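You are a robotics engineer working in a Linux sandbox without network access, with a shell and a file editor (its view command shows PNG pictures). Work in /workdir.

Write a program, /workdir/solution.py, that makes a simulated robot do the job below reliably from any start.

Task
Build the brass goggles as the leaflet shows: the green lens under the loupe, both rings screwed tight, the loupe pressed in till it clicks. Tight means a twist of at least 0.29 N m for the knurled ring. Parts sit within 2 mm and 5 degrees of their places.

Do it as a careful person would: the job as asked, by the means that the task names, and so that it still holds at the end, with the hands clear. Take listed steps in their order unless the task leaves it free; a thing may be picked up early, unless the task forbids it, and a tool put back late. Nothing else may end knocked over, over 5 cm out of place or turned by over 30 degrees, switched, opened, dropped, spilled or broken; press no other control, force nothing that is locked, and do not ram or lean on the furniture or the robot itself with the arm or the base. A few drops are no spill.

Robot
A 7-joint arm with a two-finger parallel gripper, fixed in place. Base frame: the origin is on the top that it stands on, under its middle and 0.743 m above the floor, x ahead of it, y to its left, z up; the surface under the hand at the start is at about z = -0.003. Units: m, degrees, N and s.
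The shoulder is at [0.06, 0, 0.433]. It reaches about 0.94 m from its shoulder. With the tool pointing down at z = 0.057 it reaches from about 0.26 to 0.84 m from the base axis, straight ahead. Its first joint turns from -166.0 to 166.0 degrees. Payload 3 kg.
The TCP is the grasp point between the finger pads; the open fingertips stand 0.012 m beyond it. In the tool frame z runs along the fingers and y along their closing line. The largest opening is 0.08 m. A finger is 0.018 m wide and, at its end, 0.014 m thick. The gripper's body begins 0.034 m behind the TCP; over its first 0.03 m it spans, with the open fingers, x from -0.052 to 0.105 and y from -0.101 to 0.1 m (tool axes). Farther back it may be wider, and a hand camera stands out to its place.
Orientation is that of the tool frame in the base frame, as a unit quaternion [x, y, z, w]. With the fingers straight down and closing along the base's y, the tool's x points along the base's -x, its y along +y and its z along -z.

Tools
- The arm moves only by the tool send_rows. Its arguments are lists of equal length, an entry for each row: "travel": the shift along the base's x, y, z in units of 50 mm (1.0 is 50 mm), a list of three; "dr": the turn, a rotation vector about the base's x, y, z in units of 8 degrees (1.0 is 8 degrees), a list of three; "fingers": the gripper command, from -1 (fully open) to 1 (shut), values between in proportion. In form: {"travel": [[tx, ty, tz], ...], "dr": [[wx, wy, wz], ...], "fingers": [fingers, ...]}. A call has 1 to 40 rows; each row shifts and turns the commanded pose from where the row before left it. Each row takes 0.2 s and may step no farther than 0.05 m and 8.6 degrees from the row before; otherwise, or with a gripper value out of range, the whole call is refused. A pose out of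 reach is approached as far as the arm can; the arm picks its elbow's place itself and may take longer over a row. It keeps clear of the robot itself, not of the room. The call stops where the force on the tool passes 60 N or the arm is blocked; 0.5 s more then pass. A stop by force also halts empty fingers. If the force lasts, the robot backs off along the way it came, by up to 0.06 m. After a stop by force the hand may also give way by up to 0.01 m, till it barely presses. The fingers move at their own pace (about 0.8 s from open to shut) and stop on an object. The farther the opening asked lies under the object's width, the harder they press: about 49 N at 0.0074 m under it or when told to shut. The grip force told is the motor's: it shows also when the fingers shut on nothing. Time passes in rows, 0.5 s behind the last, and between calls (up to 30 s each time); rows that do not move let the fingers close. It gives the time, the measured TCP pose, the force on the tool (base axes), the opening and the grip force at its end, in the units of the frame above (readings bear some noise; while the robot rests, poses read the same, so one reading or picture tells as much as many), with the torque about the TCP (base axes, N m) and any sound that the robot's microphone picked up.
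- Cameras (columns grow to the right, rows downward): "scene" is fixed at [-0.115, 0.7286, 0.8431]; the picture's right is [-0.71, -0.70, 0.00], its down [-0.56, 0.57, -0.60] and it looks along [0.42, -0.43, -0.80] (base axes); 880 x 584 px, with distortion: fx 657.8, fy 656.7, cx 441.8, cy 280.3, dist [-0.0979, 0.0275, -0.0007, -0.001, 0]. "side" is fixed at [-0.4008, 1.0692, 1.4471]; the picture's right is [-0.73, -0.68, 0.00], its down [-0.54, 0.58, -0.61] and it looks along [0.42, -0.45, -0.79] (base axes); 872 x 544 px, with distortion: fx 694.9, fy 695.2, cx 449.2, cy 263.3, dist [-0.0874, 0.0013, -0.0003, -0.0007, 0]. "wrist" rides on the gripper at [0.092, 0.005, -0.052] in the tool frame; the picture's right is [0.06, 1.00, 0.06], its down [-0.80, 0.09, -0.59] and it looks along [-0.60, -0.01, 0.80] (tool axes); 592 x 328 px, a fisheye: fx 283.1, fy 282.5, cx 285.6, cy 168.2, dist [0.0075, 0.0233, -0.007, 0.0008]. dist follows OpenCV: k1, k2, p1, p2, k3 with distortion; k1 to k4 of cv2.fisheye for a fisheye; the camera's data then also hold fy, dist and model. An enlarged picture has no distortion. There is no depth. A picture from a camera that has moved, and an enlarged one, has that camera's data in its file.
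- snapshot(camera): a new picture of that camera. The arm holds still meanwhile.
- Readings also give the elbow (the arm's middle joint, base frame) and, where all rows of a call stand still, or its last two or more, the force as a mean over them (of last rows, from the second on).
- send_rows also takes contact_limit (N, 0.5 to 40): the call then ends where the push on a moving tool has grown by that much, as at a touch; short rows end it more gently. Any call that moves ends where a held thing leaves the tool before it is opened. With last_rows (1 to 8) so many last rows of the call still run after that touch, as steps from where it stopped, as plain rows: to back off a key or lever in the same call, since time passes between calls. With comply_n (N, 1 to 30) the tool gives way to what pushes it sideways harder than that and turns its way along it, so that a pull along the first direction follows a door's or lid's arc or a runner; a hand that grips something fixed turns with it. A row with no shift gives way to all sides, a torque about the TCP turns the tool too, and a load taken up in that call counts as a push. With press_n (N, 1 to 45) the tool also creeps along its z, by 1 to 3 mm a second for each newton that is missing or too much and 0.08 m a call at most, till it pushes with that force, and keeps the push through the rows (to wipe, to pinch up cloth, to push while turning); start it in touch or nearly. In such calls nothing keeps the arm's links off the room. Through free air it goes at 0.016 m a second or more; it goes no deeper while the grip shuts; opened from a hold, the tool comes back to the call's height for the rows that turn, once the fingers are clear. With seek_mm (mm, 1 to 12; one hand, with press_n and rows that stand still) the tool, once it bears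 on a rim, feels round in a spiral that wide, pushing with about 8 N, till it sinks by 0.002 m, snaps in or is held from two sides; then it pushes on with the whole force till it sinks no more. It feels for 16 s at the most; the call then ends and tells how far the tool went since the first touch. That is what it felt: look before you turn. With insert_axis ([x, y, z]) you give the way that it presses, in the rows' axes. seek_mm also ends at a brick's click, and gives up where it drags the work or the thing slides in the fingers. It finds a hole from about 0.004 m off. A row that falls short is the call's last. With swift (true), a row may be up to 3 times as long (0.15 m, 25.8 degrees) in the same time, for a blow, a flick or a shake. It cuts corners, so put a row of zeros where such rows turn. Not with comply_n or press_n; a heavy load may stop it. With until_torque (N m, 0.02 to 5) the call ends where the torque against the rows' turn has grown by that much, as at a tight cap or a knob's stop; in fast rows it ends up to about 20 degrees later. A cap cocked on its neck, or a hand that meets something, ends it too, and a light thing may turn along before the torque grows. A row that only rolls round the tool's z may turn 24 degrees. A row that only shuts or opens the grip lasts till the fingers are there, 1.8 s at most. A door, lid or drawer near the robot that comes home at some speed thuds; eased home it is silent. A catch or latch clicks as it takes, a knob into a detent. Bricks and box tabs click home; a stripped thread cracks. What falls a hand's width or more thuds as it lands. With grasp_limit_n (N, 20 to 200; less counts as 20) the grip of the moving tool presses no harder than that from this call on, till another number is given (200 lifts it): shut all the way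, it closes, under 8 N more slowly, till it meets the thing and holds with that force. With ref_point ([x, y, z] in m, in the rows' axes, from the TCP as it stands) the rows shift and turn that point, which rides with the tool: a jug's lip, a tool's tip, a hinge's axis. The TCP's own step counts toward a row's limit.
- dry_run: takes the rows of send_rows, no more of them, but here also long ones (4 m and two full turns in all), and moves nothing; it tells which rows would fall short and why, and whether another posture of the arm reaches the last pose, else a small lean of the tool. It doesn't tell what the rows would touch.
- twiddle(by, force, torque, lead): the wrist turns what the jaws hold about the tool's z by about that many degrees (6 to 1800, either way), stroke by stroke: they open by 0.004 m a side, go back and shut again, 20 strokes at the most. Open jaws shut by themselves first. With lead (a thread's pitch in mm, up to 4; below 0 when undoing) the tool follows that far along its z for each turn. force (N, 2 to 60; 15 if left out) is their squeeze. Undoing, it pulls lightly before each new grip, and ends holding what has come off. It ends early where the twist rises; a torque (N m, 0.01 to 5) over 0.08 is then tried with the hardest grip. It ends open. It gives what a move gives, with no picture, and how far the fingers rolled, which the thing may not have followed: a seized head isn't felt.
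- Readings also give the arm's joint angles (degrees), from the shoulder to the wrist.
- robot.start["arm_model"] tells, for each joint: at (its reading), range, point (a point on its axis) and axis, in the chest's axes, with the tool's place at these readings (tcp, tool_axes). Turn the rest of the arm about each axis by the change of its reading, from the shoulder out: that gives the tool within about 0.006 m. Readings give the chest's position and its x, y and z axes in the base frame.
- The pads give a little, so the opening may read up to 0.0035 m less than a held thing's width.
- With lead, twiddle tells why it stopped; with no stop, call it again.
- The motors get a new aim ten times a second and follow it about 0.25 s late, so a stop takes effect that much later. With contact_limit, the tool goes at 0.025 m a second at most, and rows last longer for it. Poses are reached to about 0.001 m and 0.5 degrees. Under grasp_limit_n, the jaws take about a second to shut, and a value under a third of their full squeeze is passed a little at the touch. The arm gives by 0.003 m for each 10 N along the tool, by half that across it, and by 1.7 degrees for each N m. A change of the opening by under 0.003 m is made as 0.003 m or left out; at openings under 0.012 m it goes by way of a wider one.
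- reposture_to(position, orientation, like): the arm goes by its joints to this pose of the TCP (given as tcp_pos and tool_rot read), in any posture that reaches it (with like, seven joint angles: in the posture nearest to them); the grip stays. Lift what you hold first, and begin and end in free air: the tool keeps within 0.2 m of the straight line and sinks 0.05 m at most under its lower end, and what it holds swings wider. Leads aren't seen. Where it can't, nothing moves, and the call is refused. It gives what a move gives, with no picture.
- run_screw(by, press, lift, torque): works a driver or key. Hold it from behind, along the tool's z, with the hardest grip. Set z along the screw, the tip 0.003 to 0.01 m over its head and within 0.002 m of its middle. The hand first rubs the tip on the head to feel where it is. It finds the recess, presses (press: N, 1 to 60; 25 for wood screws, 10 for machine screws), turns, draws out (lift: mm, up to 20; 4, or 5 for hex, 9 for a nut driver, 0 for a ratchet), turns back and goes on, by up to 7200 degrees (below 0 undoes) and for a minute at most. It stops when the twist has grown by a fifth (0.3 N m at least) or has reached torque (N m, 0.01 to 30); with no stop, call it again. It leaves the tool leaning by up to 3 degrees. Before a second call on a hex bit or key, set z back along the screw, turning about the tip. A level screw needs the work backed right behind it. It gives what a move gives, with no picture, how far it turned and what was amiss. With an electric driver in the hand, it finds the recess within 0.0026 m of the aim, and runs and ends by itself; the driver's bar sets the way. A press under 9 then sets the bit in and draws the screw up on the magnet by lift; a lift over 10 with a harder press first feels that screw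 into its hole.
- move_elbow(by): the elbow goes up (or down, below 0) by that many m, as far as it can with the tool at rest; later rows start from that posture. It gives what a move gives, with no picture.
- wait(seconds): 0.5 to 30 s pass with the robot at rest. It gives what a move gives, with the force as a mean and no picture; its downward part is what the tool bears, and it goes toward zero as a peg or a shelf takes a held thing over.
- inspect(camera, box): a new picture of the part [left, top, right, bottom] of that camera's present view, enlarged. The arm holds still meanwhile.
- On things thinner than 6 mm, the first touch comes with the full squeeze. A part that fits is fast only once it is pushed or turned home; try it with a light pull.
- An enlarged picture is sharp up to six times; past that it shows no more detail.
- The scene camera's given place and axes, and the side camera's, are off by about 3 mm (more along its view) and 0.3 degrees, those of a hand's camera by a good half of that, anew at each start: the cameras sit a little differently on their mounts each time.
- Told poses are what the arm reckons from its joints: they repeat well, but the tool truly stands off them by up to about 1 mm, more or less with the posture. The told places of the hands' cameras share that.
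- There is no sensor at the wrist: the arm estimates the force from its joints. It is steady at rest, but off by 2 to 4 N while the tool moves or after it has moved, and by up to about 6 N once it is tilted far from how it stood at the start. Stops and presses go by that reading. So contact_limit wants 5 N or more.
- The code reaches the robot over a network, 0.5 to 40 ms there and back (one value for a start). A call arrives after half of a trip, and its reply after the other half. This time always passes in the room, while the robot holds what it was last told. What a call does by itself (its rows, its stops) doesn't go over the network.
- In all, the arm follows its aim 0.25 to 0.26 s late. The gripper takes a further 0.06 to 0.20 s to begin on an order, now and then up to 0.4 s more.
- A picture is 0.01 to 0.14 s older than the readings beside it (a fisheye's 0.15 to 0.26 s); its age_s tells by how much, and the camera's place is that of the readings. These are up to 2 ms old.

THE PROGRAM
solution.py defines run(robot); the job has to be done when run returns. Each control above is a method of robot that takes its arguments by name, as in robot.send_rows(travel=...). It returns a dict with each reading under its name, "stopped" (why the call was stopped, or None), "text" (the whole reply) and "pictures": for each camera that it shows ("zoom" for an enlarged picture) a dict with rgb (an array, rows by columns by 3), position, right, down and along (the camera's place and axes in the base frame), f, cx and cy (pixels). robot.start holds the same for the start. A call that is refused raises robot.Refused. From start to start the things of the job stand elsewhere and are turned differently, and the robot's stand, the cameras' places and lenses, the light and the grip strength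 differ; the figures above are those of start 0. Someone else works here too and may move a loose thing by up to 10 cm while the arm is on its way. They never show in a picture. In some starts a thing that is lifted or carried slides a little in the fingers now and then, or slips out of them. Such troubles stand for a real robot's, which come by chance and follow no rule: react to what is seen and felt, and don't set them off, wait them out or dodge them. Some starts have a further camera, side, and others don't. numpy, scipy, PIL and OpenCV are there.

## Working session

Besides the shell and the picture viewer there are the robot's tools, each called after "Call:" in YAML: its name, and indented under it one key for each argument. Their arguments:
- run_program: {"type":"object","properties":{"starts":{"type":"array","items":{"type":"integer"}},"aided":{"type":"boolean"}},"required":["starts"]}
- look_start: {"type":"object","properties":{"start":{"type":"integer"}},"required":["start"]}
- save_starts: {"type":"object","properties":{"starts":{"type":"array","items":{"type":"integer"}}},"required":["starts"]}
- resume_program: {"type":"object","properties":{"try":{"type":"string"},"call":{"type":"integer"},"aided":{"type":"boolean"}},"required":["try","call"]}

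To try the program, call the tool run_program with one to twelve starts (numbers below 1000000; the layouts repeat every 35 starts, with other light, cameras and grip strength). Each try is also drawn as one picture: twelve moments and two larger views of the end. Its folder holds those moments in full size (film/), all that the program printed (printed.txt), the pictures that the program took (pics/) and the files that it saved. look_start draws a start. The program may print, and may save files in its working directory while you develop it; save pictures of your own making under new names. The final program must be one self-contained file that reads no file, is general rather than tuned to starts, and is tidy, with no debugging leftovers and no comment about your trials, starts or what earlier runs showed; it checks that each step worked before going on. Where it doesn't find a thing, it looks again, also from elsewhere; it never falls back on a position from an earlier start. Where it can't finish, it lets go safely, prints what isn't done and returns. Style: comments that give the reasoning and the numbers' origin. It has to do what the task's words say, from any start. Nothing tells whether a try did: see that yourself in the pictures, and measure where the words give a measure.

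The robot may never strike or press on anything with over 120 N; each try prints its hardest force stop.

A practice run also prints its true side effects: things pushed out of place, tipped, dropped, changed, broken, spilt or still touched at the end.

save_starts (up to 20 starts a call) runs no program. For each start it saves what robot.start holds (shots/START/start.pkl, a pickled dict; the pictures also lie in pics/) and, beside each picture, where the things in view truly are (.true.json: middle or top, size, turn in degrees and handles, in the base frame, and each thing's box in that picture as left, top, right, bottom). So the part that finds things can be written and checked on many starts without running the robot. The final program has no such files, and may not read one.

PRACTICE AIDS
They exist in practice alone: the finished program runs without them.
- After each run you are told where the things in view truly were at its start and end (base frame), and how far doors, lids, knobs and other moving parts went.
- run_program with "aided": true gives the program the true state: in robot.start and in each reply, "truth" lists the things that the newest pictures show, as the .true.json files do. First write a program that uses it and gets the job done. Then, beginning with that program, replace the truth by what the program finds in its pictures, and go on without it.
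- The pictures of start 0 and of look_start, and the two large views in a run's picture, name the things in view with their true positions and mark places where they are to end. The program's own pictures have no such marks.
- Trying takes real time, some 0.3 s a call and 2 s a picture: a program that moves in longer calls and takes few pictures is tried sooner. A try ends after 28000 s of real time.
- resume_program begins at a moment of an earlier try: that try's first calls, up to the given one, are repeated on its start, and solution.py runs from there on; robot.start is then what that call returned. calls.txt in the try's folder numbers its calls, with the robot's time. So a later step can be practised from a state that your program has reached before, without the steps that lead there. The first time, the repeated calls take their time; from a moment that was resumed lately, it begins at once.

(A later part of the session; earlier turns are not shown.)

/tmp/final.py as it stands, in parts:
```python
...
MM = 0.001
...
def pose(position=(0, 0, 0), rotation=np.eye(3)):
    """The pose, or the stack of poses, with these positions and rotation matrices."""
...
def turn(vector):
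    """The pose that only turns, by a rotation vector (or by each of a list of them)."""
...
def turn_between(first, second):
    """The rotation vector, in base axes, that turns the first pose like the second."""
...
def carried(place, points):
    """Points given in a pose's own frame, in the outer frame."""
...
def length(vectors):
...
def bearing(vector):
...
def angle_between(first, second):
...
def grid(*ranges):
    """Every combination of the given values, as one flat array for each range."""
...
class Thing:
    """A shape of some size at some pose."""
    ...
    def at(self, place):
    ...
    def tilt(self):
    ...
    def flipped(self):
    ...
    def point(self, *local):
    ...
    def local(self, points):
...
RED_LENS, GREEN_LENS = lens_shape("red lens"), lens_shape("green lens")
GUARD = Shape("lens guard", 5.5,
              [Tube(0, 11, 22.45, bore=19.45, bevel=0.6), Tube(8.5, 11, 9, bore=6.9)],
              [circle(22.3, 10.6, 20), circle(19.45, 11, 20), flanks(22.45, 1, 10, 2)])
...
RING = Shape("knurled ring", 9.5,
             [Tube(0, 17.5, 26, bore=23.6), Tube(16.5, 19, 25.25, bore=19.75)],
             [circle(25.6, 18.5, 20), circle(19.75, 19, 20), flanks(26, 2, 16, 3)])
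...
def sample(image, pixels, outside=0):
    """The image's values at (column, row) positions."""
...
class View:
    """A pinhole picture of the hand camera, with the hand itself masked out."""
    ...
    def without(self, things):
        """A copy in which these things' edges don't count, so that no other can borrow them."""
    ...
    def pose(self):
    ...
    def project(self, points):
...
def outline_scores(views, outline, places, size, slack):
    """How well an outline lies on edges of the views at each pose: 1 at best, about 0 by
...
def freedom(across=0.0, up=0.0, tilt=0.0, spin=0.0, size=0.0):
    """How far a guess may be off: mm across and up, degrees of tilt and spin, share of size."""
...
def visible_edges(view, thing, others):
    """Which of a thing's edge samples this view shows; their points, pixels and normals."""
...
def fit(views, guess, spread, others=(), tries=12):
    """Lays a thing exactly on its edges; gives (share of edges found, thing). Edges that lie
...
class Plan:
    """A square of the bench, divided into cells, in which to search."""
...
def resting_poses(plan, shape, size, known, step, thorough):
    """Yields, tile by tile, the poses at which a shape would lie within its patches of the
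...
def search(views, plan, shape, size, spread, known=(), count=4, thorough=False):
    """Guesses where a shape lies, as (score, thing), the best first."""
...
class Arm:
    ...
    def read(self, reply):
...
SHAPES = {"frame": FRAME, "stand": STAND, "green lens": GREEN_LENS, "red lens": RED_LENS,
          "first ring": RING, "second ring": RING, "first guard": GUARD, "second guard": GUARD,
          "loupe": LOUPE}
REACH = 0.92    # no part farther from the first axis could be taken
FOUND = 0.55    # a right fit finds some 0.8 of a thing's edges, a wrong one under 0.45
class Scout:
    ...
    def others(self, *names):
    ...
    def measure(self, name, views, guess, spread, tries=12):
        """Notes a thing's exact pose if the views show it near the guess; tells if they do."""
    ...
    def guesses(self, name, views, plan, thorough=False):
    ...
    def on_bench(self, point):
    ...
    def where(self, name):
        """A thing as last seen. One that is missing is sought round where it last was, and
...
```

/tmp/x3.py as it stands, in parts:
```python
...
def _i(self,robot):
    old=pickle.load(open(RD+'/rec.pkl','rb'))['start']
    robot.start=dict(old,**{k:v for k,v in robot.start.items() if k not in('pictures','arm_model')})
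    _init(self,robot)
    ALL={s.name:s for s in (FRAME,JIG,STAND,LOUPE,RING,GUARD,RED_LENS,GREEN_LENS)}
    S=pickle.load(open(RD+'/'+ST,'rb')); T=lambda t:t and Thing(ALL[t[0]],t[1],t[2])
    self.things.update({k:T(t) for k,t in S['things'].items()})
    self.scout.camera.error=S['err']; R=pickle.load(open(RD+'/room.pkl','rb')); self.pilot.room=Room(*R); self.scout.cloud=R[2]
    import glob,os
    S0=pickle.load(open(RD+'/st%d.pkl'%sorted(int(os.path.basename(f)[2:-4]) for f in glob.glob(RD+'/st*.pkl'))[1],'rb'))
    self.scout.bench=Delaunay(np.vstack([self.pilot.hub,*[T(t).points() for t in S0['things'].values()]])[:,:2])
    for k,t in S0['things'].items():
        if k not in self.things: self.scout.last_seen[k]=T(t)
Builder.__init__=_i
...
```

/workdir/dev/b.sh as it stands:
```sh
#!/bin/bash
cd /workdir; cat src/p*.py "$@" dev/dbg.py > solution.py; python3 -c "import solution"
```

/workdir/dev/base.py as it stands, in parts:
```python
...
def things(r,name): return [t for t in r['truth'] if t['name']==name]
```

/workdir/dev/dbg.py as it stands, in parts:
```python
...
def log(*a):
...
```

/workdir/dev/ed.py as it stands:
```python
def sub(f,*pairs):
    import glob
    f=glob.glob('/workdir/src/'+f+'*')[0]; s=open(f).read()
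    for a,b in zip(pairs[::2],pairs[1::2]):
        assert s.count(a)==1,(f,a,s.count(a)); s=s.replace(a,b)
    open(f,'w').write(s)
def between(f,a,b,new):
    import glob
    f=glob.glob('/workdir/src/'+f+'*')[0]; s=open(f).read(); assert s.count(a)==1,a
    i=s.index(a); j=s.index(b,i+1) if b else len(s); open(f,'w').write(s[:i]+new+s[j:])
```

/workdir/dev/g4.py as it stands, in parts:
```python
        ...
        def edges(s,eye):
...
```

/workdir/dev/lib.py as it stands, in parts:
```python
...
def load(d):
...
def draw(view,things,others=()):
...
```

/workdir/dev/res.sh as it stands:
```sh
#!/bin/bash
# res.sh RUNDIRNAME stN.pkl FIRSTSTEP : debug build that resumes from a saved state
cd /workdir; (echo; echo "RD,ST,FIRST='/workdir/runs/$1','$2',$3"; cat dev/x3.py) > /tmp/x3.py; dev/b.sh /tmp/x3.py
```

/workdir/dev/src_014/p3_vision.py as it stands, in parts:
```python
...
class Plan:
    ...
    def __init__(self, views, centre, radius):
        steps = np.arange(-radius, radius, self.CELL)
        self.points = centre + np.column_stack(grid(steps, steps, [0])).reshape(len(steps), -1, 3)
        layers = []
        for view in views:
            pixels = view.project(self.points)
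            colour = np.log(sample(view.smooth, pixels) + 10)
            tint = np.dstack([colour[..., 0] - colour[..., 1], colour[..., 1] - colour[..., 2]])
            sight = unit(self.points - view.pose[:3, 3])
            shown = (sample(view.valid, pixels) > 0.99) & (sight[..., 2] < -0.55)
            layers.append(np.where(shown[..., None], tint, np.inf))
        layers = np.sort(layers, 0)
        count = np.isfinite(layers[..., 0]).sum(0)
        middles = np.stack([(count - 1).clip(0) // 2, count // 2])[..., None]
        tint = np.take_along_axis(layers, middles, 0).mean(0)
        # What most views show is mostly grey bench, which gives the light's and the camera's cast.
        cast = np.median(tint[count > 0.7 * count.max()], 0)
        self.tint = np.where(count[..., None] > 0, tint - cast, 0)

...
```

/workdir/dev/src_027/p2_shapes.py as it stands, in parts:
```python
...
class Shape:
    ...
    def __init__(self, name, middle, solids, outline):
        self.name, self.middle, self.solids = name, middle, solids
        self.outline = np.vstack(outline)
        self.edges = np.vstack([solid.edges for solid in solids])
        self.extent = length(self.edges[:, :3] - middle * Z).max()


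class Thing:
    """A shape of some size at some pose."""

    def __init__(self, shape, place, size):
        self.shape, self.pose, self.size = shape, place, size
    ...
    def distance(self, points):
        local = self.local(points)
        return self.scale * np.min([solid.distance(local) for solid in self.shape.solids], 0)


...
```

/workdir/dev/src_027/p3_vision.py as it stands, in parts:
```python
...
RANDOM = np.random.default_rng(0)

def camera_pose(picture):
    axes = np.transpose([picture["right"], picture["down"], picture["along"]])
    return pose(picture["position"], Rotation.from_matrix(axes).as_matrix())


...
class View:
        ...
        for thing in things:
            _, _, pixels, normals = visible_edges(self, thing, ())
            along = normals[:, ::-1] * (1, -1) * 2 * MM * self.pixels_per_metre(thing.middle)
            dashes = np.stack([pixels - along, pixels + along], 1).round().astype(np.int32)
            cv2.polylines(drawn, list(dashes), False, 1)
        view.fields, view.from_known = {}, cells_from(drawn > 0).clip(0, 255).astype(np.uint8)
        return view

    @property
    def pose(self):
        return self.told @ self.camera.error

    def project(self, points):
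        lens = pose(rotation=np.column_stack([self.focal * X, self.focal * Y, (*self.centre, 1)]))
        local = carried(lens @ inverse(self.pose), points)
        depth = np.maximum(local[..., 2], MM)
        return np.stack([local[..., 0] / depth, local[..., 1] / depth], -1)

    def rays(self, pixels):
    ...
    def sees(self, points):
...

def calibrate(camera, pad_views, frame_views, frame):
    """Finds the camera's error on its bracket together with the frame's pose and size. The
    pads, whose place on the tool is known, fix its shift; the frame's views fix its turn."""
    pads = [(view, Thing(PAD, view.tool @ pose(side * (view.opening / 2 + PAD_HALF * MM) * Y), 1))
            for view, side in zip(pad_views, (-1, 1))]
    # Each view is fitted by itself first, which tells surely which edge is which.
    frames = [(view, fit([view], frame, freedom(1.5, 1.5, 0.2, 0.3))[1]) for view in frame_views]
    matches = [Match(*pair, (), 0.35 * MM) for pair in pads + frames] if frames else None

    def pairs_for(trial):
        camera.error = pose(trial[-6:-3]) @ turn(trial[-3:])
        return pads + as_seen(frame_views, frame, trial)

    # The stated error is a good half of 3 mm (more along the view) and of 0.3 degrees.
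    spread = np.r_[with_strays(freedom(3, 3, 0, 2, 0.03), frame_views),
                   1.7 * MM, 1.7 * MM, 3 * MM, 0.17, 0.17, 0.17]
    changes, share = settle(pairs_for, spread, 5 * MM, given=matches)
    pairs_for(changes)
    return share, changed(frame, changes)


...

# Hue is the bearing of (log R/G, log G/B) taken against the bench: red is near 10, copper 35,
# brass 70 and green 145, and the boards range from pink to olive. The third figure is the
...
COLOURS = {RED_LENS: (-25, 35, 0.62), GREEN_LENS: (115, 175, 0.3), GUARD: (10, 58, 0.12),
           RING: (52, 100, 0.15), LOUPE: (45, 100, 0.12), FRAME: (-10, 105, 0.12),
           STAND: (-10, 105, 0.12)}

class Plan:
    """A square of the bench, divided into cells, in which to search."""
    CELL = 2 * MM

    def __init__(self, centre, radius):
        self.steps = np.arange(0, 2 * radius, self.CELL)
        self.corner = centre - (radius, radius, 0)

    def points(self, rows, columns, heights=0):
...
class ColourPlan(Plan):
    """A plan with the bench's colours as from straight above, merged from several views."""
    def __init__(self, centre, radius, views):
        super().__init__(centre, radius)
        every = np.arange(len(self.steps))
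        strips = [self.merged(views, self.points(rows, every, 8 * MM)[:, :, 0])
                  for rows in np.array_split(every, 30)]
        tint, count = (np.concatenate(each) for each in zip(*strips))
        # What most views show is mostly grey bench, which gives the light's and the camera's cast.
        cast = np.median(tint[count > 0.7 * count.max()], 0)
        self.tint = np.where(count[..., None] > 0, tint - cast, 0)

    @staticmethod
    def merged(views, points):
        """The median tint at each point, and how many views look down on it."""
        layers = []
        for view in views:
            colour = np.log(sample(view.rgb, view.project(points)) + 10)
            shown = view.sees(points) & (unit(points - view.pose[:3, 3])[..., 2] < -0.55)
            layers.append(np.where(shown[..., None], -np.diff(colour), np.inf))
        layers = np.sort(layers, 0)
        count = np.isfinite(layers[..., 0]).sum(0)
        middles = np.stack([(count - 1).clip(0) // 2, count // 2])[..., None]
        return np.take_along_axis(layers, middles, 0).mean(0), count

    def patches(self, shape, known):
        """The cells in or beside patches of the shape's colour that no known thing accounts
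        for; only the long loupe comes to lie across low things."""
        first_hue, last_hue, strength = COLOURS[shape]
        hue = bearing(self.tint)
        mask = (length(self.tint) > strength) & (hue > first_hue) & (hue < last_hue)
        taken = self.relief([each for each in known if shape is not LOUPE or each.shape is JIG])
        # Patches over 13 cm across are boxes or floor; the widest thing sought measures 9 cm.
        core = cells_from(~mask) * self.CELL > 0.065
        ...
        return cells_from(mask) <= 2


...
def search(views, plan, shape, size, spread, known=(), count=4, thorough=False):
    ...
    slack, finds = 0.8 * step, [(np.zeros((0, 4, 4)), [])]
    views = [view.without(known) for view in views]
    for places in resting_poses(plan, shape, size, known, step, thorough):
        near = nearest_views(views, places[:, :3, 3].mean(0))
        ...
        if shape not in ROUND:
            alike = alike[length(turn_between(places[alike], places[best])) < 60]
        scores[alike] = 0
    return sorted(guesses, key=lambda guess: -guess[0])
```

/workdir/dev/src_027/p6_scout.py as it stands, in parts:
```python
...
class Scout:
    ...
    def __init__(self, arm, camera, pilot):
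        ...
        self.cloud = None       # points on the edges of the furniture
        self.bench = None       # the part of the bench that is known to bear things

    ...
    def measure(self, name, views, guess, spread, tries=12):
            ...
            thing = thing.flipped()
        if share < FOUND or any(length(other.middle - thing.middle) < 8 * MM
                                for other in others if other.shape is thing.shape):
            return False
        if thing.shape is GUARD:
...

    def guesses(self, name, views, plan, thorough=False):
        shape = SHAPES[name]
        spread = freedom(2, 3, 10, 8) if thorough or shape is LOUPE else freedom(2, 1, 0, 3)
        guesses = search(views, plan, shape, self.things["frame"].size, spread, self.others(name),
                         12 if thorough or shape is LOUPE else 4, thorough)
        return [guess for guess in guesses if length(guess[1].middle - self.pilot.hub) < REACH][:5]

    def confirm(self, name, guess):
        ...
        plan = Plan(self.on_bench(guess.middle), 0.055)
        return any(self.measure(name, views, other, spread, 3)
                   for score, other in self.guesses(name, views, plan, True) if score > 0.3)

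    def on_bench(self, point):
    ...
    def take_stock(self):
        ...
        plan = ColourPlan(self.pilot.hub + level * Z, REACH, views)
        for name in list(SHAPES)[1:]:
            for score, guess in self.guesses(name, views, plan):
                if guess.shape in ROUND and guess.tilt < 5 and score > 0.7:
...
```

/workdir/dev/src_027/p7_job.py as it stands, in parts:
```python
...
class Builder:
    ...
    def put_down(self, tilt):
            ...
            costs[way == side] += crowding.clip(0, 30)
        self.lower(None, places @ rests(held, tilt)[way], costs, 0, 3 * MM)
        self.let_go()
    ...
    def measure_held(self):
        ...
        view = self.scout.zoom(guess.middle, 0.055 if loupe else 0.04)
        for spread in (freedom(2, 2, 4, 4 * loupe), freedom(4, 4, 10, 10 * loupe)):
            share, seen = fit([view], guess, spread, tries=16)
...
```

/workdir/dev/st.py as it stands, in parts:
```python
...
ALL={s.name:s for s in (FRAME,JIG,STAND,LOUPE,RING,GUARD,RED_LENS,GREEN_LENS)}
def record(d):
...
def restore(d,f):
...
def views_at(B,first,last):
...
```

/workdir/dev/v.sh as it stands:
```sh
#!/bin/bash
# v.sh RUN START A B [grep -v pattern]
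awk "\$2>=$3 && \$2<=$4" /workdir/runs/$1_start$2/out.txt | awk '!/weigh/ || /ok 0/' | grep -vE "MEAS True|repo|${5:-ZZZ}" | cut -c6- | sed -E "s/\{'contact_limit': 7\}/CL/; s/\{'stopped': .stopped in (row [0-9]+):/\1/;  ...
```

```bash
cd /workdir && python3 - <<'E'
exec(open('/workdir/dev/st.py').read())
rec=[r for r in record('runs/028_start318')['rec'] if not isinstance(r[2],str)]
print(rec[212][1]); print(rec[212][2]['text'][:900])
E
dev/v.sh 028 318 187 197 "jaws p" | grep -v "no room" | cut -c1-125; dev/v.sh 028 318 220 232 "jaws p" | cut -c1-125; python3 dev/mont.py my/m318.png 4 390 runs/028_start318/f03[5-8]_0.jpg runs/028_start316/f033_[01].jpg runs/028_start316/f043_[01].jpg
```

```text
{'travel': [[0.0, 0.0, -0.026666666666666665], [0.0, 0.0, -0.026666666666666665], [0.0, 0.0, -0.026666666666666665]], 'dr': [[0.0, 0.0, 0.0], [0.0, 0.0, 0.0], [0.0, 0.0, 0.0]], 'fingers': [1.0, 1.0, 1.0], 'contact_limit': 7}
time_s: 400.9
tcp_pos: [0.0678, 0.3254, 0.0163]
tool_rot: [-0.301, 0.939, -0.064, -0.152]
force: [0.6, 0.2, -1.8]
wrist_torque: [-0.05, 0.2, 0.08]
gripper_width: 0.0036
finger_force: 67.3
joint angles: [75.6, 39.1, 11.6, 147.1, 37.0, 10.0, 12.8]
elbow: [0.109, 0.2582, 0.6269]
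joints allow a turn about the tool's z of: [130.0, -300.0]
chest position: [0.0, 0.0, 0.4329]
chest axes: [[1.0, 0.0, 0.0], [0.0, 1.0, 0.0], [0.0, 0.0, 1.0]]
stops so far: 1, the hardest at 60 N
stopped in row 3: the force on the tool passed its limit at 60 N (the readings are from after the stop); the commanded pose is now the measured one
187 FIT#31 0.88 goggle frame [282.5 488.8 -8.1] tilt0.0 yaw-92.8 d [ 0. 0. -0.] r [0. 0. 0.1]
187 FIT#32 0.92 lens guard [280.5 452.9 27.3] tilt0.1 yaw27.2 d [-0.1 -0.1 -0.6] r [-0. 0.2 -0. ]
187 FIT#33 0.70 lens guard [280.5 452.9 37. ] tilt179.6 yaw27.2 d [-0. 0. -0.6] r [0.2 0.2 0. ]
187 AT first guard True [ 0.1 -0.2 -0.5] tilt0.1
187 STEP mount second guard 1
187 STEP mount red lens 1 8
187 AT red lens True [-0.4 0.3 -0.1] tilt0.2
187 STEP stand_loupe
187 weigh 13 ok 0
187 weigh 13 ok 0
187 weigh 13 ok 0
187 weigh 13 ok 0
187 STEP lay_out loupe
190 FIT#34 0.79 loupe [347.1 555. 9.9] tilt101.7 yaw16.3 d [0.5 0.2 1.4] r [ 0.7 -1.4 -0.3]
191 jaws p [372.4 506.4 74.3] F [-0.7, 0.9, -1.7] w12.7/0 
192 [ 15.6 16.4 -50.9] r0 CL p [388.2 522.8 23.4] F [0.6, 0.8, 0.8] w12.7/0 
193 [ 2.2 2.3 -7.5] r0 CL p [390.9 525.2 15.9] F [1.1, -0.6, -0.9] w12.7/0 
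194 jaws {'grasp_limit_n': 200} p [390.8 525.2 16.1] F [1.1, -0.4, -0.9] w3.6/67 
195 [ 0. 0. 40.] r0 p [390.6 524.9 56.3] F [-0.7, 1.3, -0.1] w3.6/67 
197 FIT#35 0.55 loupe [347.3 555.1 50.2] tilt101.7 yaw16.4 d [-0.2 0.3 -0. ] r [-0.1 0.2 0.2]
197 FIT#36 0.67 loupe [351.6 555.2 51.4] tilt103.5 yaw11.0 d [ 1.3 -0.1 0.2] r [ 1.7 0.4 -4.9]
197 STEP put_down 90
220 jaws p [ 68.5 325. 66.1] F [-1.2, -1.2, -1.1] w80.0/0 {'stops so far': '1, the hardest at 60 N'}
230 FIT#39 0.78 loupe [118.9 311.5 -2.7] tilt89.5 yaw-144.1 d [-1. -1.2 -1.7] r [0.1 0.5 5.8]
230 weigh 15 ok 0
230 weigh 15 ok 0
230 weigh 15 ok 0
```

View /workdir/my/m318.png

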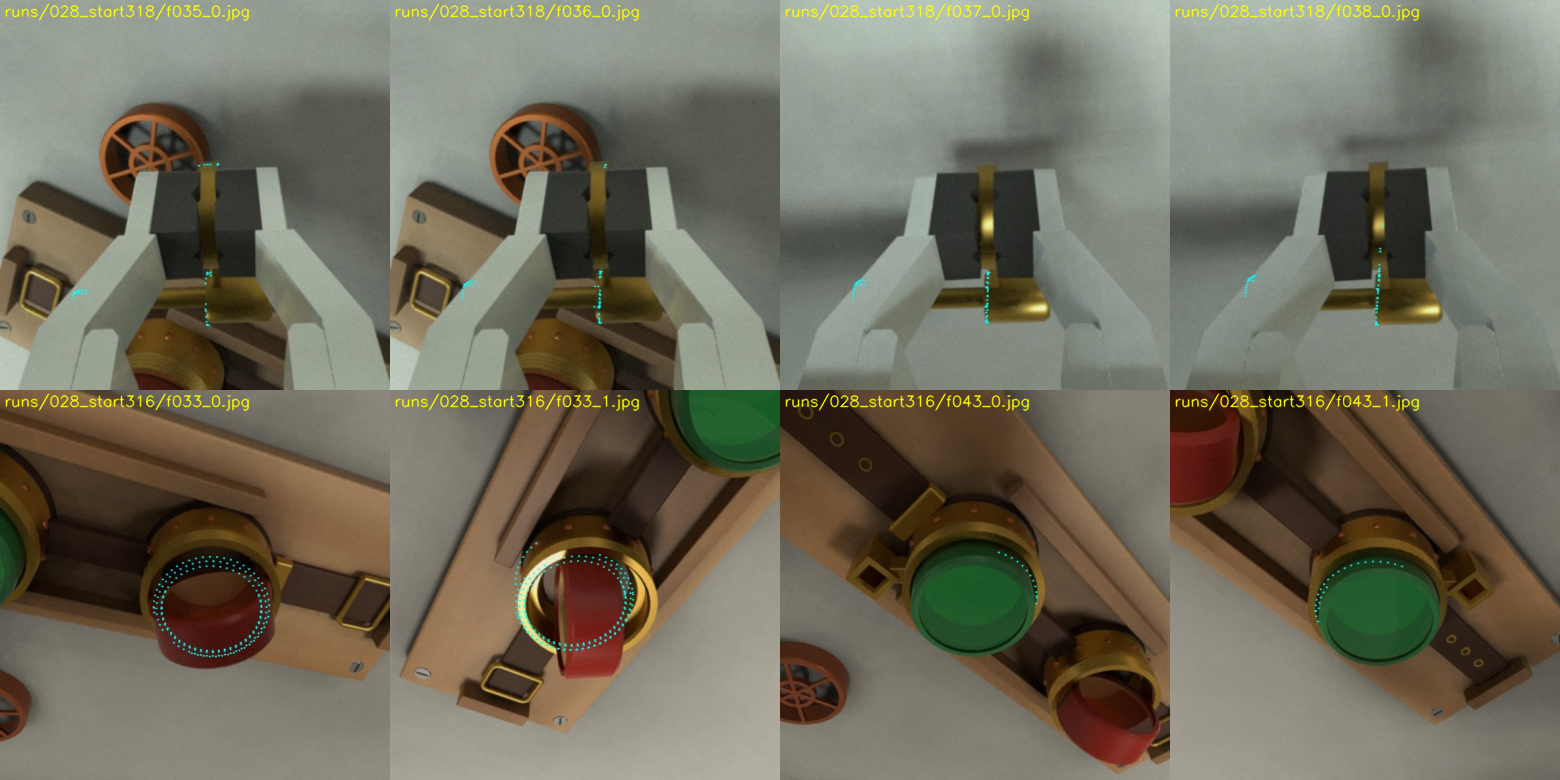

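```bash
cd /workdir; cat > dev/u4.py <<'E'
exec(open('/workdir/dev/st.py').read())
d='/workdir/runs/028_start316'
B,S=restore(d,'st180.pkl')
fr=B.things['frame']; known=B.scout.others('red lens')
VS=[views_at(B,190,198),views_at(B,199,207)]
c=fr.point(-38,0,50)
if not glob.glob('/workdir/my/lens316.pkl'):
    x,y,z,h,t=grid(np.arange(-12,13,3),np.arange(-12,13,3),np.arange(-6,7,3),np.arange(0,360,12),(70,90))
    P=pose(c+np.c_[x,y,z]*MM)@turn(np.outer(h,Z))@turn(np.outer(t,-Y))@pose(-8*fr.scale*Z)
    s=outline_scores(VS[1],RED_LENS.outline,P,fr.size,2.5*MM)
    R=[fit(VS[1],Thing(RED_LENS,P[i],fr.size),freedom(3,3,8,6),[fr],4) for i in s.argsort()[-6:]]
    print([round(r[0],2) for r in R]); T=max(R,key=lambda r:r[0])[1]; pickle.dump(T.pose,open('/workdir/my/lens316.pkl','wb'))
T=Thing(RED_LENS,pickle.load(open('/workdir/my/lens316.pkl','rb')),fr.size)
print('true',fr.local(T.middle),T.tilt)
for V in VS:
    M=[v.without(known) for v in V]
    for sl in (3.2,1):
        print(len(V),sl,[outline_scores(W,RED_LENS.outline,np.array([T.pose,T.flipped().pose]),fr.size,sl*MM) for W in (V,M)])
    plan=Plan(B.scout.on_bench(c),.055)
    P=np.concatenate(list(resting_poses(plan,RED_LENS,fr.size,known,4*MM,True)))
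    m=carried(P,[8*fr.scale*Z])[:,0]; a=angle_between(P[:,:3,2],T.pose[:3,2]); a=np.minimum(a,180-a)
    e=length(m-T.middle)/MM+a/3; print(len(P),'nearest',np.sort(e)[:3])
    t0=time.time(); G=B.scout.guesses('red lens',V,plan,True); print([(round(s,2),int(length(g.middle-T.middle)/MM)) for s,g in G],round(time.time()-t0))
cv2.imwrite('/workdir/my/u1.png',np.hstack([cv2.resize(draw(v,[T],[fr]),(400,400)) for v in VS[1]]))
E
python3 dev/u4.py
```

```text
[np.float64(0.76), np.float64(0.76), np.float64(0.77), np.float64(0.78), np.float64(0.77), np.float64(0.75)]
true [-38.688   0.718  42.326] 82.32854732344394
3 3.2 [array([0.397, 0.54 ]), array([0.   , 0.144])]
3 1 [array([0.464, 0.598]), array([0.034, 0.191])]
196355 nearest [4.6   4.6   5.321]
[(np.float64(0.39), 55), (np.float64(0.38), 53), (np.float64(0.37), 40), (np.float64(0.35), 51), (np.float64(0.34), 31)] 2
3 3.2 [array([0.539, 0.352]), array([0.118, 0.068])]
3 1 [array([0.597, 0.443]), array([0.227, 0.168])]
196355 nearest [4.6   4.6   5.321]
[(np.float64(0.42), 56), (np.float64(0.42), 69), (np.float64(0.37), 48), (np.float64(0.35), 37), (np.float64(0.35), 42)] 2
```

```bash
cd /workdir && cat > dev/u5.py <<'E'
exec(open('/workdir/dev/u4.py').read().split("for V in VS:")[0])
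View.without=lambda s,k:s
for V in VS:
    plan=Plan(B.scout.on_bench(c),.055)
    G=search(V,plan,RED_LENS,fr.size,freedom(2,3,10,8),known,12,True); print([(float(round(s,2)),int(length(g.middle-T.middle)/MM)) for s,g in G])
    for v in V:
        for name,t in (('red',T),('green',B.things['green lens']),('frame',fr)):
            p=visible_edges(v,t,[fr,T])[2]
            if len(p)<20: continue
            tint=-np.diff(np.log(sample(v.rgb,p)+10)); m=np.median(tint,0)
            print('  ',name,m,int(bearing(m)),end='')
        print()
E
python3 dev/u5.py
```

```text
true [-38.688   0.718  42.326] 82.32854732344394
[(0.69, 1), (0.66, 3), (0.64, 4), (0.56, 20), (0.54, 50), (0.53, 15), (0.52, 15), (0.46, 43), (0.46, 43), (0.43, 40), (0.4, 34), (0.39, 40)]
   red [0.853 0.322] 20   green [-0.485  0.477] 135   frame [0.231 0.634] 70
   red [0.702 0.314] 24   frame [0.304 0.616] 63
   red [0.809 0.345] 23   green [-0.635  0.553] 138   frame [0.257 0.683] 69
[(0.59, 16), (0.59, 18), (0.58, 3), (0.58, 15), (0.57, 11), (0.57, 43), (0.56, 43), (0.55, 17), (0.52, 1), (0.52, 43), (0.47, 62), (0.41, 40)]
   red [0.723 0.288] 21   green [-0.59   0.542] 137   frame [0.3   0.648] 65
   red [0.785 0.306] 21   green [-0.55   0.573] 133   frame [0.227 0.599] 69
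   red [0.807 0.223] 15   green [-0.526  0.492] 136   frame [0.231 0.588] 68
```

```bash
cd /workdir && python3 - <<'E'
exec(open('dev/ed.py').read())
sub('p2','''        self.extent = length(self.edges[:, :3] - middle * Z).max()
''','''        self.extent = length(self.edges[:, :3] - middle * Z).max()
        lattice = middle * Z + self.extent * np.column_stack(grid(*[np.linspace(-1, 1, 25)] * 3))
        self.core = lattice[self.distance(lattice) < -0.7]      # points well inside

    def distance(self, points):
        return np.min([solid.distance(points) for solid in self.solids], 0)
''','''        local = self.local(points)
        return self.scale * np.min([solid.distance(local) for solid in self.shape.solids], 0)
''','''        return self.scale * self.shape.distance(self.local(points))
''')
sub('p3','''    views = [view.without(known) for view in views]
''','','''def calibrate(camera, pad_views''','''def plausible(views, thing, others):
    """Edges alone can deceive: a fit may lie on or in another thing, or on the wrong lens."""
    core = carried(thing.pose, thing.shape.core * thing.scale)
    for other in others:
        same = other.shape is thing.shape and length(other.middle - thing.middle) < 8 * MM
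        if same or (other.distance(core) < 0).mean() > 1 / 3:
            return False
    red, green, _ = np.mean([sample(view.rgb, view.project(core)) for view in views], (0, 1))
    return thing.shape is not (RED_LENS if green > red else GREEN_LENS)


def calibrate(camera, pad_views''')
sub('p6','''        if share < FOUND or any(length(other.middle - thing.middle) < 8 * MM
                                for other in others if other.shape is thing.shape):
''','''        if share < FOUND or not plausible(views, thing, others):
''','''    def guesses(self, name, views, plan, thorough=False):
        shape = SHAPES[name]
''','''    def guesses(self, name, views, plan, thorough=False, among=False):
        """The likeliest places of a thing. The edges of known things would mislead the search,
        so they are left out, unless it is sought right `among` them."""
        shape, known = SHAPES[name], self.others(name)
        views = views if among else [view.without(known) for view in views]
''','''spread, self.others(name),
''','''spread, known,
''','''        return any(self.measure(name, views, other, spread, 3)
                   for score, other in self.guesses(name, views, plan, True) if score > 0.3)
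''','''        return any(self.measure(name, views, other, spread, 3) for among in (False, True)
                   for score, other in self.guesses(name, views, plan, True, among) if score > 0.3)
''')
E
cat > dev/u6.py <<'E'
exec(open('/workdir/dev/st.py').read())
import re
print({k:len(s.core) for k,s in ALL.items()})
for d in sys.argv[1:]:
    L=open(d+'/out.txt').read().splitlines(); out=[]
    B,S=restore(d,sorted(glob.glob(d+'/st???.pkl'))[-1].split('/')[-1]); size=B.things['frame'].size
    rec=[r for r in B.arm.robot.rec if not isinstance(r[2],str)]
    for l in L:
        m=re.match(r'\s*\d+\s+(\d+) FIT#\d+ ([\d.]+) ([a-z ]+) \[(.*?)\] tilt([\d.]+) yaw(\S+)',l)
        if not m or float(m[2])<.55 or 'lens' != m[3][-4:]: continue
        n=int(m[1]); V=views_at(B,n-1,n); t=Thing(ALL[m[3]],pose(np.array(m[4].split(),float)*MM),size)
        r,g,_=np.mean([sample(v.rgb,v.project(carried(t.pose,t.shape.core*t.scale))) for v in V],(0,1)); out.append('%s%.1f'%(m[3][0],r/g))
    print(d[-3:],*out)
E
python3 dev/u6.py runs/028_start30[78] runs/028_start31[1-578] runs/027_start30[0-5]
cat > dev/u7.py <<'E'
exec(open('/workdir/dev/st.py').read())
import re
for d in sys.argv[1:]:
    for n in re.findall(r'(\d+) STEP put_down',open(d+'/out.txt').read()):
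        B,S=restore(d,'st%s.pkl'%n); v=views_at(B,int(n)-1,int(n))[0]; h=B.pilot.held
        print(d[-3:],h.shape.name[-5:],int(S['opening']/MM),visible_edges(v,h.at(v.tool@h.pose),())[0].sum(),end=' | ')
E
python3 dev/u7.py runs/028_* runs/027_* runs/024_start1{68,78}
```

```text
{'goggle frame': 28, 'jig': 172, 'loupe stand': 474, 'loupe': 45, 'knurled ring': 168, 'lens guard': 276, 'red lens': 2600, 'green lens': 2600}
307 g0.4 g0.4 g0.5 g0.7 r3.8 r3.2 r3.1 r3.4 g0.7 r3.6
308 g0.5 g0.5 g0.5 g0.6 r4.0 r3.7 r3.8 r3.9 g0.7 r3.7
311 g0.4 g0.4 g0.4 g0.3 r3.8 r3.3 r3.2 r3.2 g0.6 r3.6
312 g0.4 g0.5 g0.5 g0.7 r3.5 r3.2 r3.8 r3.5 g0.8 r3.4
313 g0.5 g0.6 g0.6 g0.4 r3.7 r2.8 r2.8 r4.1 g0.5 r2.8
314 g0.3 g0.4 g0.4 g0.3 r4.7 r4.2 r3.3 r5.3 g0.6 r3.7
315 g0.4 g0.5 g0.6 g0.5 r4.6 r2.7 r3.6 r4.1 g0.7 r3.9
317 g0.6 g0.7 g0.7 g0.4 r2.8 r2.7 r2.8 r3.2 g0.6 r2.8
318 g0.3 g0.4 g0.4 g0.4 r2.5 r2.4 r2.8 r3.1 g0.6 r2.5
300 g0.3 g0.4 g0.5 g0.3 r3.9 r3.5 r3.3 r3.4 g0.7 r3.1
301 g0.4 g0.5 g0.5 g0.6 r3.2 r2.9 r2.7 r2.7 r3.4 g0.8 r3.1
302 g0.4 g0.5 g0.5 g0.4 r3.9 r2.7 r3.2 r3.8 g0.5 r3.8
303 g0.4 g0.5 g0.5 g0.7 r3.1 r2.5 r2.5 r3.0 g0.6 r3.0
304 g0.5 g0.6 g0.6 g0.4 r3.3 r2.9 r3.0 r3.0 r2.9 g0.6 r3.2
305 g0.4 g0.5 g0.5 g0.7 r3.4 r3.2 r2.9 r3.0 r3.9 g0.6 r3.6
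307 loupe 4 288 | 312  ring 55 190 | 314 loupe 4 200 | 315 loupe 4 175 | 318 loupe 3 52 | 301 loupe 4 300 | 302 loupe 4 275 | 304 loupe 3 281 | 309 loupe 3 130 | 326 loupe 4 84 | 168 loupe 4 333 | 168 loupe 4 326 | 178 loupe 3 296 | 
```

```bash
cd /workdir && python3 - <<'E'
exec(open('dev/ed.py').read())
sub('p3','''    red, green, _ = np.mean(''','''    # The red lens shows some three times as much red as green, the green one half as much.
    red, green, _ = np.mean(''','''(RED_LENS if green > red else GREEN_LENS)''','''(GREEN_LENS if red > 1.4 * green else RED_LENS)''')
sub('p7','''        for spread in (freedom(2, 2, 4, 4 * loupe)''','''        if visible_edges(view, guess, ())[0].sum() < 70:
            return      # the fingers hide it, so that a fit would be worse than none
        for spread in (freedom(2, 2, 4, 4 * loupe)''','''[way], costs, 0, 3 * MM)''','''[way], costs, 2 * MM, 5 * MM)''')
E
sed -i "s/        if k not in self.things: self.scout.last_seen\[k\]=T(t)/        if k not in self.things: self.scout.last_seen[k]=T(t).at(pose(self.arm.tool[:3,3]-.02*Z))/" dev/x3.py
dev/res.sh 028_start316 st180.pkl 3
```

```text
(no output)
```

Call:
resume_program:
  try: "028_start316"
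  call: 180

```text
start 316: the program ran to its end; ended at 1127 s after 409 calls; force stops 0; side effects: none; picture: runs/029_start316/film.png
truly, at the start (base frame, m): 
truly, at the end (base frame, m): red lens middle [0.307, 0.469, 0.037], turned 101.0 degrees; lens guard middle [0.414, 0.376, -0.002], turned 99.0 degrees; green lens middle [0.302, 0.389, 0.032], turned 62.0 degrees; lens guard middle [0.4, 0.29, -0.002], turned -46.0 degrees; knurled ring middle [0.223, 0.744, 0.003], turned 64.0 degrees; knurled ring middle [0.356, 0.029, 0.003], turned -94.0 degrees; clip-on loupe middle [0.397, 0.096, 0.012], turned 1.0 degrees
Stopped because the red lens is nowhere to be seen. Not done: set the red lens in its cup; put a guard over the green lens; put a guard over the red lens; screw a ring over the green lens; screw a ring over the red lens; click the loupe in; take the hand away
```

```bash
cd /workdir && python3 dev/sum.py 029 | cut -c1-600; dev/v.sh 029 316 0 150 "jaws p|CL p|r0 p|r-0 p|MEAS" | grep -v "no room" | awk '!(/FIT/ && $3<0.5)' | cut -c1-125 | head -50
```

```text
029_start316 Stopped because the red lens is nowhere to be seen. Not done 754s miss194 low [] [@98 noroom] [@98 red lens is nowhere to be seen] [@199 noroom] [@199 red lens is nowhere to be seen] [@305 noroom] [@305 red lens is nowhere to be seen] [@406 noroom] [@406 red lens is nowhere to be seen] rss255 cpu272
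 1 ROOM 0
 1 ROOM 13973
 1 STEP mount red lens 1
 10 SEARCH red lens 
 19 SEARCH red lens 0.40[293 428 24] 0.40[284 436 25] 0.40[322 437 29] 0.39[268 430 29]
 19 SEARCH red lens 0.67[304 464 23] 0.66[314 470 17] 0.64[317 470 19] 0.64[309 467 32]
 28 SEARCH red lens 0.32[341 422 21] 0.31[343 439 22] 0.28[299 469 29] 0.28[316 437 32]
 28 SEARCH red lens 0.62[319 475 36] 0.61[312 469 44] 0.59[314 471 19] 0.57[307 467 33]
 37 SEARCH red lens 0.51[349 514 7] 0.49[349 508 11] 0.45[350 525 10] 0.43[348 498 15]
 37 SEARCH red lens 0.54[364 502 18] 0.54[364 502 18] 0.52[363 497 19] 0.52[348 521 21]
 46 FIT#31 0.61 red lens [302.7 388.1 19.9] tilt8.6 yaw-12.9 d [ 0.1 -2.7 -0.5] r [ -5.7 -6.5 -13.2]
 46 SEARCH red lens 0.34[266 433 22] 0.29[310 433 26] 0.26[269 346 3] 0.24[278 346 18]
 46 SEARCH red lens 0.52[305 392 40] 0.51[294 391 45] 0.50[296 390 45] 0.46[292 426 22]
 55 SEARCH red lens 0.36[302 342 22] 0.34[272 340 19] 0.29[286 278 2] 0.27[295 277 12]
 55 SEARCH red lens 0.46[334 363 46] 0.43[332 333 23] 0.42[351 349 17] 0.42[332 365 47]
 98 SEARCH red lens 
 98 SETBACK the red lens is nowhere to be seen
100 jaws p [-25.4 411.7 450.2] F [0.9, 0.5, 2.0] w80.1/0 
101 jaws p [-25.4 411.7 450.2] F [0.9, 0.5, 2.0] w80.1/0 
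101 STEP mount red lens 1
110 SEARCH red lens 
119 SEARCH red lens 0.47[292 427 22] 0.47[287 428 21] 0.46[273 432 28] 0.41[293 430 19]
119 SEARCH red lens 0.66[307 468 31] 0.62[307 467 32] 0.56[288 428 25] 0.56[288 428 25]
128 SEARCH red lens 0.39[292 427 27] 0.37[297 423 37] 0.29[317 445 36] 0.29[317 446 37]
128 SEARCH red lens 0.67[313 470 19] 0.63[322 473 36] 0.63[310 468 21] 0.62[309 468 36]
138 SEARCH red lens 0.28[260 534 1] 0.28[259 529 5] 0.26[259 521 10] 0.26[274 532 7]
138 SEARCH red lens 0.52[313 470 35] 0.51[337 509 18] 0.51[338 510 15] 0.46[337 519 18]
147 FIT#71 0.54 red lens [305.3 390.9 17.9] tilt6.7 yaw-2.5 d [ 2.8 -1.4 -2.5] r [ 4.3 -5.1 -2.3]
147 SEARCH red lens 0.44[340 376 15] 0.42[343 411 13] 0.40[340 361 24] 0.39[341 377 21]
147 SEARCH red lens 0.60[297 392 43] 0.58[357 404 14] 0.54[354 361 25] 0.52[302 428 35]
```

```bash
cd /workdir && dev/v.sh 029 316 19 28 "jaws|MEAS" | cut -c1-100 | sed -n '8,13p;20,26p'; python3 dev/mont.py my/m318.png 5 310 runs/029_start316/f00[789]_1.jpg runs/029_start316/f01[01]_1.jpg runs/029_start316/f00[789]_2.jpg runs/029_start316/f01[01]_2.jpg
```

```text
 19 SEARCH red lens 0.67[304 464 23] 0.66[314 470 17] 0.64[317 470 19] 0.64[309 467 32]
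 19 FIT#7 0.32 red lens [302.8 463.5 15.4] tilt10.4 yaw-81.1 d [-0.3 0.2 0.5] r [0.3 1.3 0.6]
 19 FIT#8 0.36 red lens [318.4 472.9 11.4] tilt37.0 yaw90.1 d [0. 0.2 0.3] r [ 1. -0.6 1.6]
 19 FIT#9 0.34 red lens [320.4 473.5 12.3] tilt33.2 yaw5.4 d [-0.5 0.1 -0.4] r [ 1.8 1.3 -0.8]
 19 FIT#10 0.31 red lens [307.3 466. 24.8] tilt14.7 yaw-6.4 d [-0.4 -0.4 0.7] r [-3.3 -0.1 -3.2]
 19 FIT#11 0.32 red lens [306. 466.8 27.7] tilt29.0 yaw-80.0 d [-0.4 1.9 2.8] r [-16.1 7.7 -5.5]
 28 FIT#16 0.44 red lens [307.4 471.1 37.4] tilt55.9 yaw170.1 d [ 1.5 0.6 -2. ] r [-1.8 2.8 -1.7]
 28 FIT#17 0.39 red lens [319.6 473. 14.9] tilt29.3 yaw70.9 d [1.2 0.2 2.7] r [ -1.8 -5.2 -11.6]
 28 FIT#18 0.32 red lens [311.1 468.9 26.7] tilt33.8 yaw29.4 d [-0.8 2.4 0.5] r [-19.2 3.1 4.9]
 28 FIT#19 0.43 red lens [317.8 472. 9.9] tilt17.5 yaw-148.5 d [-0.2 -0.1 -0.2] r [-2.5 0.6 1.4]
```

View /workdir/my/m318.png

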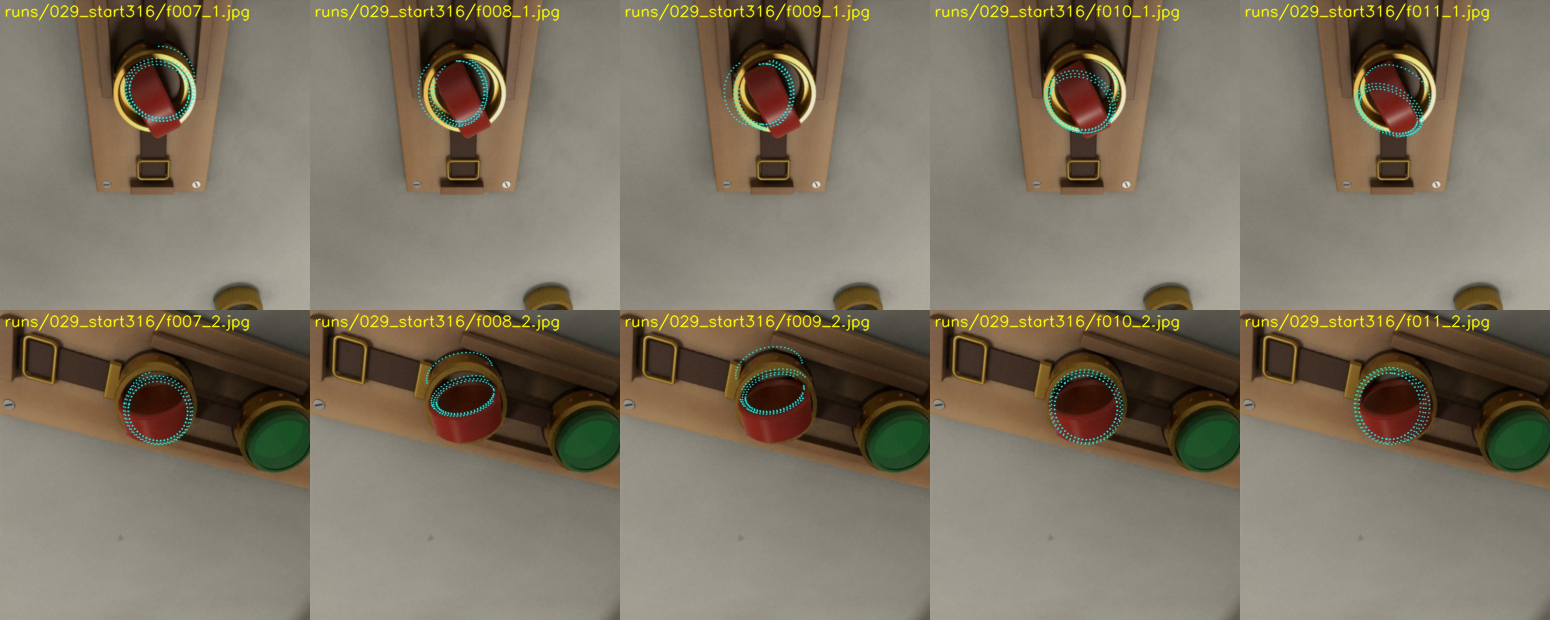

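```bash
cd /workdir && python3 - <<'E'
exec(open('dev/ed.py').read())
s=open('src/p3_vision.py').read()
i=s.index("# Hue is the bearing"); j=s.index("class Plan:")
block=s[i:j]; s=s[:i]+s[j:]
block=block.rstrip()+'''


def tint_of(rgb):
    return -np.diff(np.log(rgb + np.float32(10)))


def has_colour(tint, shape):
    first_hue, last_hue, strength = COLOURS[shape]
    return (length(tint) > strength) & (bearing(tint) > first_hue) & (bearing(tint) < last_hue)


'''
k=s.index("def camera_pose"); s=s[:k].rstrip()+'\n\n'+block+s[k:]
open('src/p3_vision.py','w').write(s)
sub('p3','''        first_hue, last_hue, strength = COLOURS[shape]
        hue = bearing(self.tint)
        mask = (length(self.tint) > strength) & (hue > first_hue) & (hue < last_hue)
''','''        mask = has_colour(self.tint, shape)
''','''            colour = np.log(sample(view.rgb, view.project(points)) + 10)
''','''            tint = tint_of(sample(view.rgb, view.project(points)))
''','-np.diff(colour), np.inf','tint, np.inf',
'''        cast = np.median(tint[count > 0.7 * count.max()], 0)
        self.tint = np.where(count[..., None] > 0, tint - cast, 0)
''','''        self.cast = np.median(tint[count > 0.7 * count.max()], 0)
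        self.tint = np.where(count[..., None] > 0, tint - self.cast, 0)
''','''    @property
    def pose(self):
''','''    def only(self, shape, cast):
        """A copy in which all that hasn't a shape's colour is blanked out."""
        view, kept = copy.copy(self), has_colour(tint_of(self.rgb) - cast, shape)
        view.fields, view.rgb = {}, self.rgb * cv2.medianBlur(kept.astype(np.uint8), 5)[..., None]
        return view

    @property
    def pose(self):
''')
sub('p6','''        """The likeliest places of a thing. The edges of known things would mislead the search,
        so they are left out, unless it is sought right `among` them."""
''','''        """The likeliest places of a thing. The edges of known things would mislead the search,
        so they are left out; right `among` them, the thing is told apart by its colour."""
''','''        views = views if among else [view.without(known) for view in views]
''','''        views = [view.only(shape, self.cast) if among else view.without(known) for view in views]
''','''        self.bench = None ''','''        self.cast = None        # the tint that grey has in the pictures
        self.bench = None ''','''        for name in list(SHAPES)[1:]:
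''','''        self.cast = plan.cast
        for name in list(SHAPES)[1:]:
''')
E
cat >> dev/st.py <<'E'
def cast_of(d):
    import os
    B,S=restore(d,'st%d.pkl'%sorted(int(os.path.basename(f)[2:-4]) for f in glob.glob(d+'/st*.pkl'))[1])
    rec=[r for r in B.arm.robot.rec if not isinstance(r[2],str)]
    return ColourPlan(B.scout.on_bench(B.pilot.hub),REACH,views_at(B,2,[i for i,r in enumerate(rec) if r[0]=='inspect'][0])).cast
E
cat > dev/u8.py <<'E'
exec(open('/workdir/dev/st.py').read())
cast=cast_of('/workdir/runs/028_start316'); print(cast)
d='/workdir/runs/029_start316'
B,S=restore('/workdir/runs/028_start316','st180.pkl'); B.arm.robot.rec=record(d)['rec']; B.scout.cast=cast
fr=B.things['frame']; T=Thing(RED_LENS,pickle.load(open('/workdir/my/lens316.pkl','rb')),fr.size)
import re
ns=sorted({int(n) for n in re.findall(r'(\d+) FIT',open(d+'/out.txt').read())})
for n in ns:
    V=views_at(B,n-8,n)
    if np.mean([v.sees(T.middle) for v in V])<.9: continue
    G=B.scout.guesses('red lens',V,Plan(B.scout.on_bench(T.middle+RANDOM.normal(size=3)*.005),.055),True,True)
    ok=[B.scout.measure('red lens',V,g,freedom(3,3,8,6),3) for s,g in G]; B.things.pop('red lens',None)
    print(n,len(V),[(float(round(s,2)),int(length(g.middle-T.middle)/MM),int(o)) for (s,g),o in zip(G,ok)])
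cv2.imwrite('/workdir/my/u1.png',np.hstack([cv2.resize(V[0].only(s,cast).rgb[:,:,::-1],(300,300)) for s in (RED_LENS,GREEN_LENS,GUARD,RING)]))
E
python3 dev/u8.py
```

```text
[0.056 0.01 ]
19 3 [(0.79, 1, 1), (0.67, 5, 0), (0.67, 5, 0), (0.64, 2, 1), (0.61, 15, 0)]
28 3 [(0.57, 5, 0), (0.55, 14, 0), (0.55, 8, 0), (0.53, 15, 0), (0.52, 16, 0)]
37 3 [(0.55, 15, 0), (0.54, 15, 0), (0.51, 15, 0), (0.49, 5, 0), (0.48, 8, 0)]
119 3 [(0.54, 5, 0), (0.49, 2, 0), (0.48, 15, 0), (0.48, 2, 0), (0.43, 3, 0)]
128 3 [(0.74, 1, 1), (0.73, 1, 1), (0.57, 16, 0), (0.52, 3, 0), (0.49, 2, 0)]
138 3 [(0.51, 1, 0), (0.47, 14, 0), (0.46, 6, 0), (0.46, 4, 0), (0.42, 4, 0)]
224 3 [(0.55, 2, 0), (0.53, 3, 0), (0.52, 4, 0), (0.48, 15, 0), (0.47, 0, 0)]
233 3 [(0.65, 1, 1), (0.59, 16, 0), (0.59, 5, 0), (0.59, 16, 0), (0.59, 5, 0)]
242 3 [(0.6, 7, 0), (0.59, 6, 0), (0.52, 4, 0), (0.48, 2, 0), (0.47, 11, 0)]Traceback (most recent call last):
  File "/workdir/dev/u8.py", line 9, in <module>
    V=views_at(B,n-8,n)
  File "<string>", line 39, in views_at
UnboundLocalError: cannot access local variable 'w' where it is not associated with a value
```

```bash
cd /workdir && python3 - <<'E'
exec(open('dev/ed.py').read())
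sub('p3','''            alike = alike[length(turn_between(places[alike], places[best])) < 60]
''','''            alike = alike[length(turn_between(places[alike], places[best])) < 60]
        elif thorough:
            alike = alike[angle_between(places[alike, :3, 2], places[best, :3, 2]) < 35]
''')
E
sed -i 's/    V=views_at(B,n-8,n)/    try: V=views_at(B,n-8,n)\n    except Exception: continue/' dev/u8.py; sed -i "s/    print(n,len(V),/    print(n,outline_scores([v.only(RED_LENS,cast) for v in V],RED_LENS.outline,np.array([T.pose,T.flipped().pose]),fr.size,3.2*MM),/" dev/u8.py; python3 dev/u8.py
```

```text
[0.056 0.01 ]
19 [0.44  0.698] [(0.77, 0, 1), (0.77, 1, 1), (0.67, 5, 0), (0.67, 5, 0), (0.67, 5, 0)]
28 [0.537 0.58 ] [(0.65, 2, 1), (0.6, 1, 1), (0.57, 5, 1), (0.56, 14, 0), (0.55, 8, 1)]
37 [0.394 0.561] [(0.58, 2, 1), (0.55, 2, 1), (0.54, 15, 0), (0.49, 5, 0), (0.48, 8, 0)]
119 [0.549 0.675] [(0.71, 1, 1), (0.69, 0, 1), (0.56, 1, 0), (0.54, 5, 0), (0.52, 15, 0)]
128 [0.671 0.414] [(0.73, 1, 1), (0.73, 1, 1), (0.57, 16, 0), (0.55, 2, 0), (0.54, 2, 0)]
138 [0.428 0.336] [(0.57, 1, 1), (0.47, 5, 0), (0.46, 4, 0), (0.44, 6, 0), (0.43, 4, 0)]
224 [0.424 0.524] [(0.71, 1, 0), (0.58, 2, 0), (0.55, 2, 0), (0.53, 3, 0), (0.53, 3, 0)]
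233 [0.676 0.609] [(0.7, 1, 1), (0.69, 1, 1), (0.65, 1, 1), (0.59, 16, 0), (0.57, 4, 0)]
242 [0.422 0.435] [(0.6, 6, 0), (0.59, 6, 0), (0.54, 4, 0), (0.51, 1, 0), (0.51, 2, 1)]
327 [0.387 0.731] [(0.74, 0, 0), (0.6, 3, 0), (0.6, 3, 0), (0.58, 4, 0), (0.58, 5, 0)]
336 [0.693 0.609] [(0.77, 0, 1), (0.67, 0, 1), (0.67, 0, 1), (0.58, 2, 0), (0.58, 2, 0)]
345 [0.448 0.376] [(0.59, 1, 1), (0.58, 4, 0), (0.58, 4, 0), (0.58, 6, 0), (0.51, 5, 0)]
```

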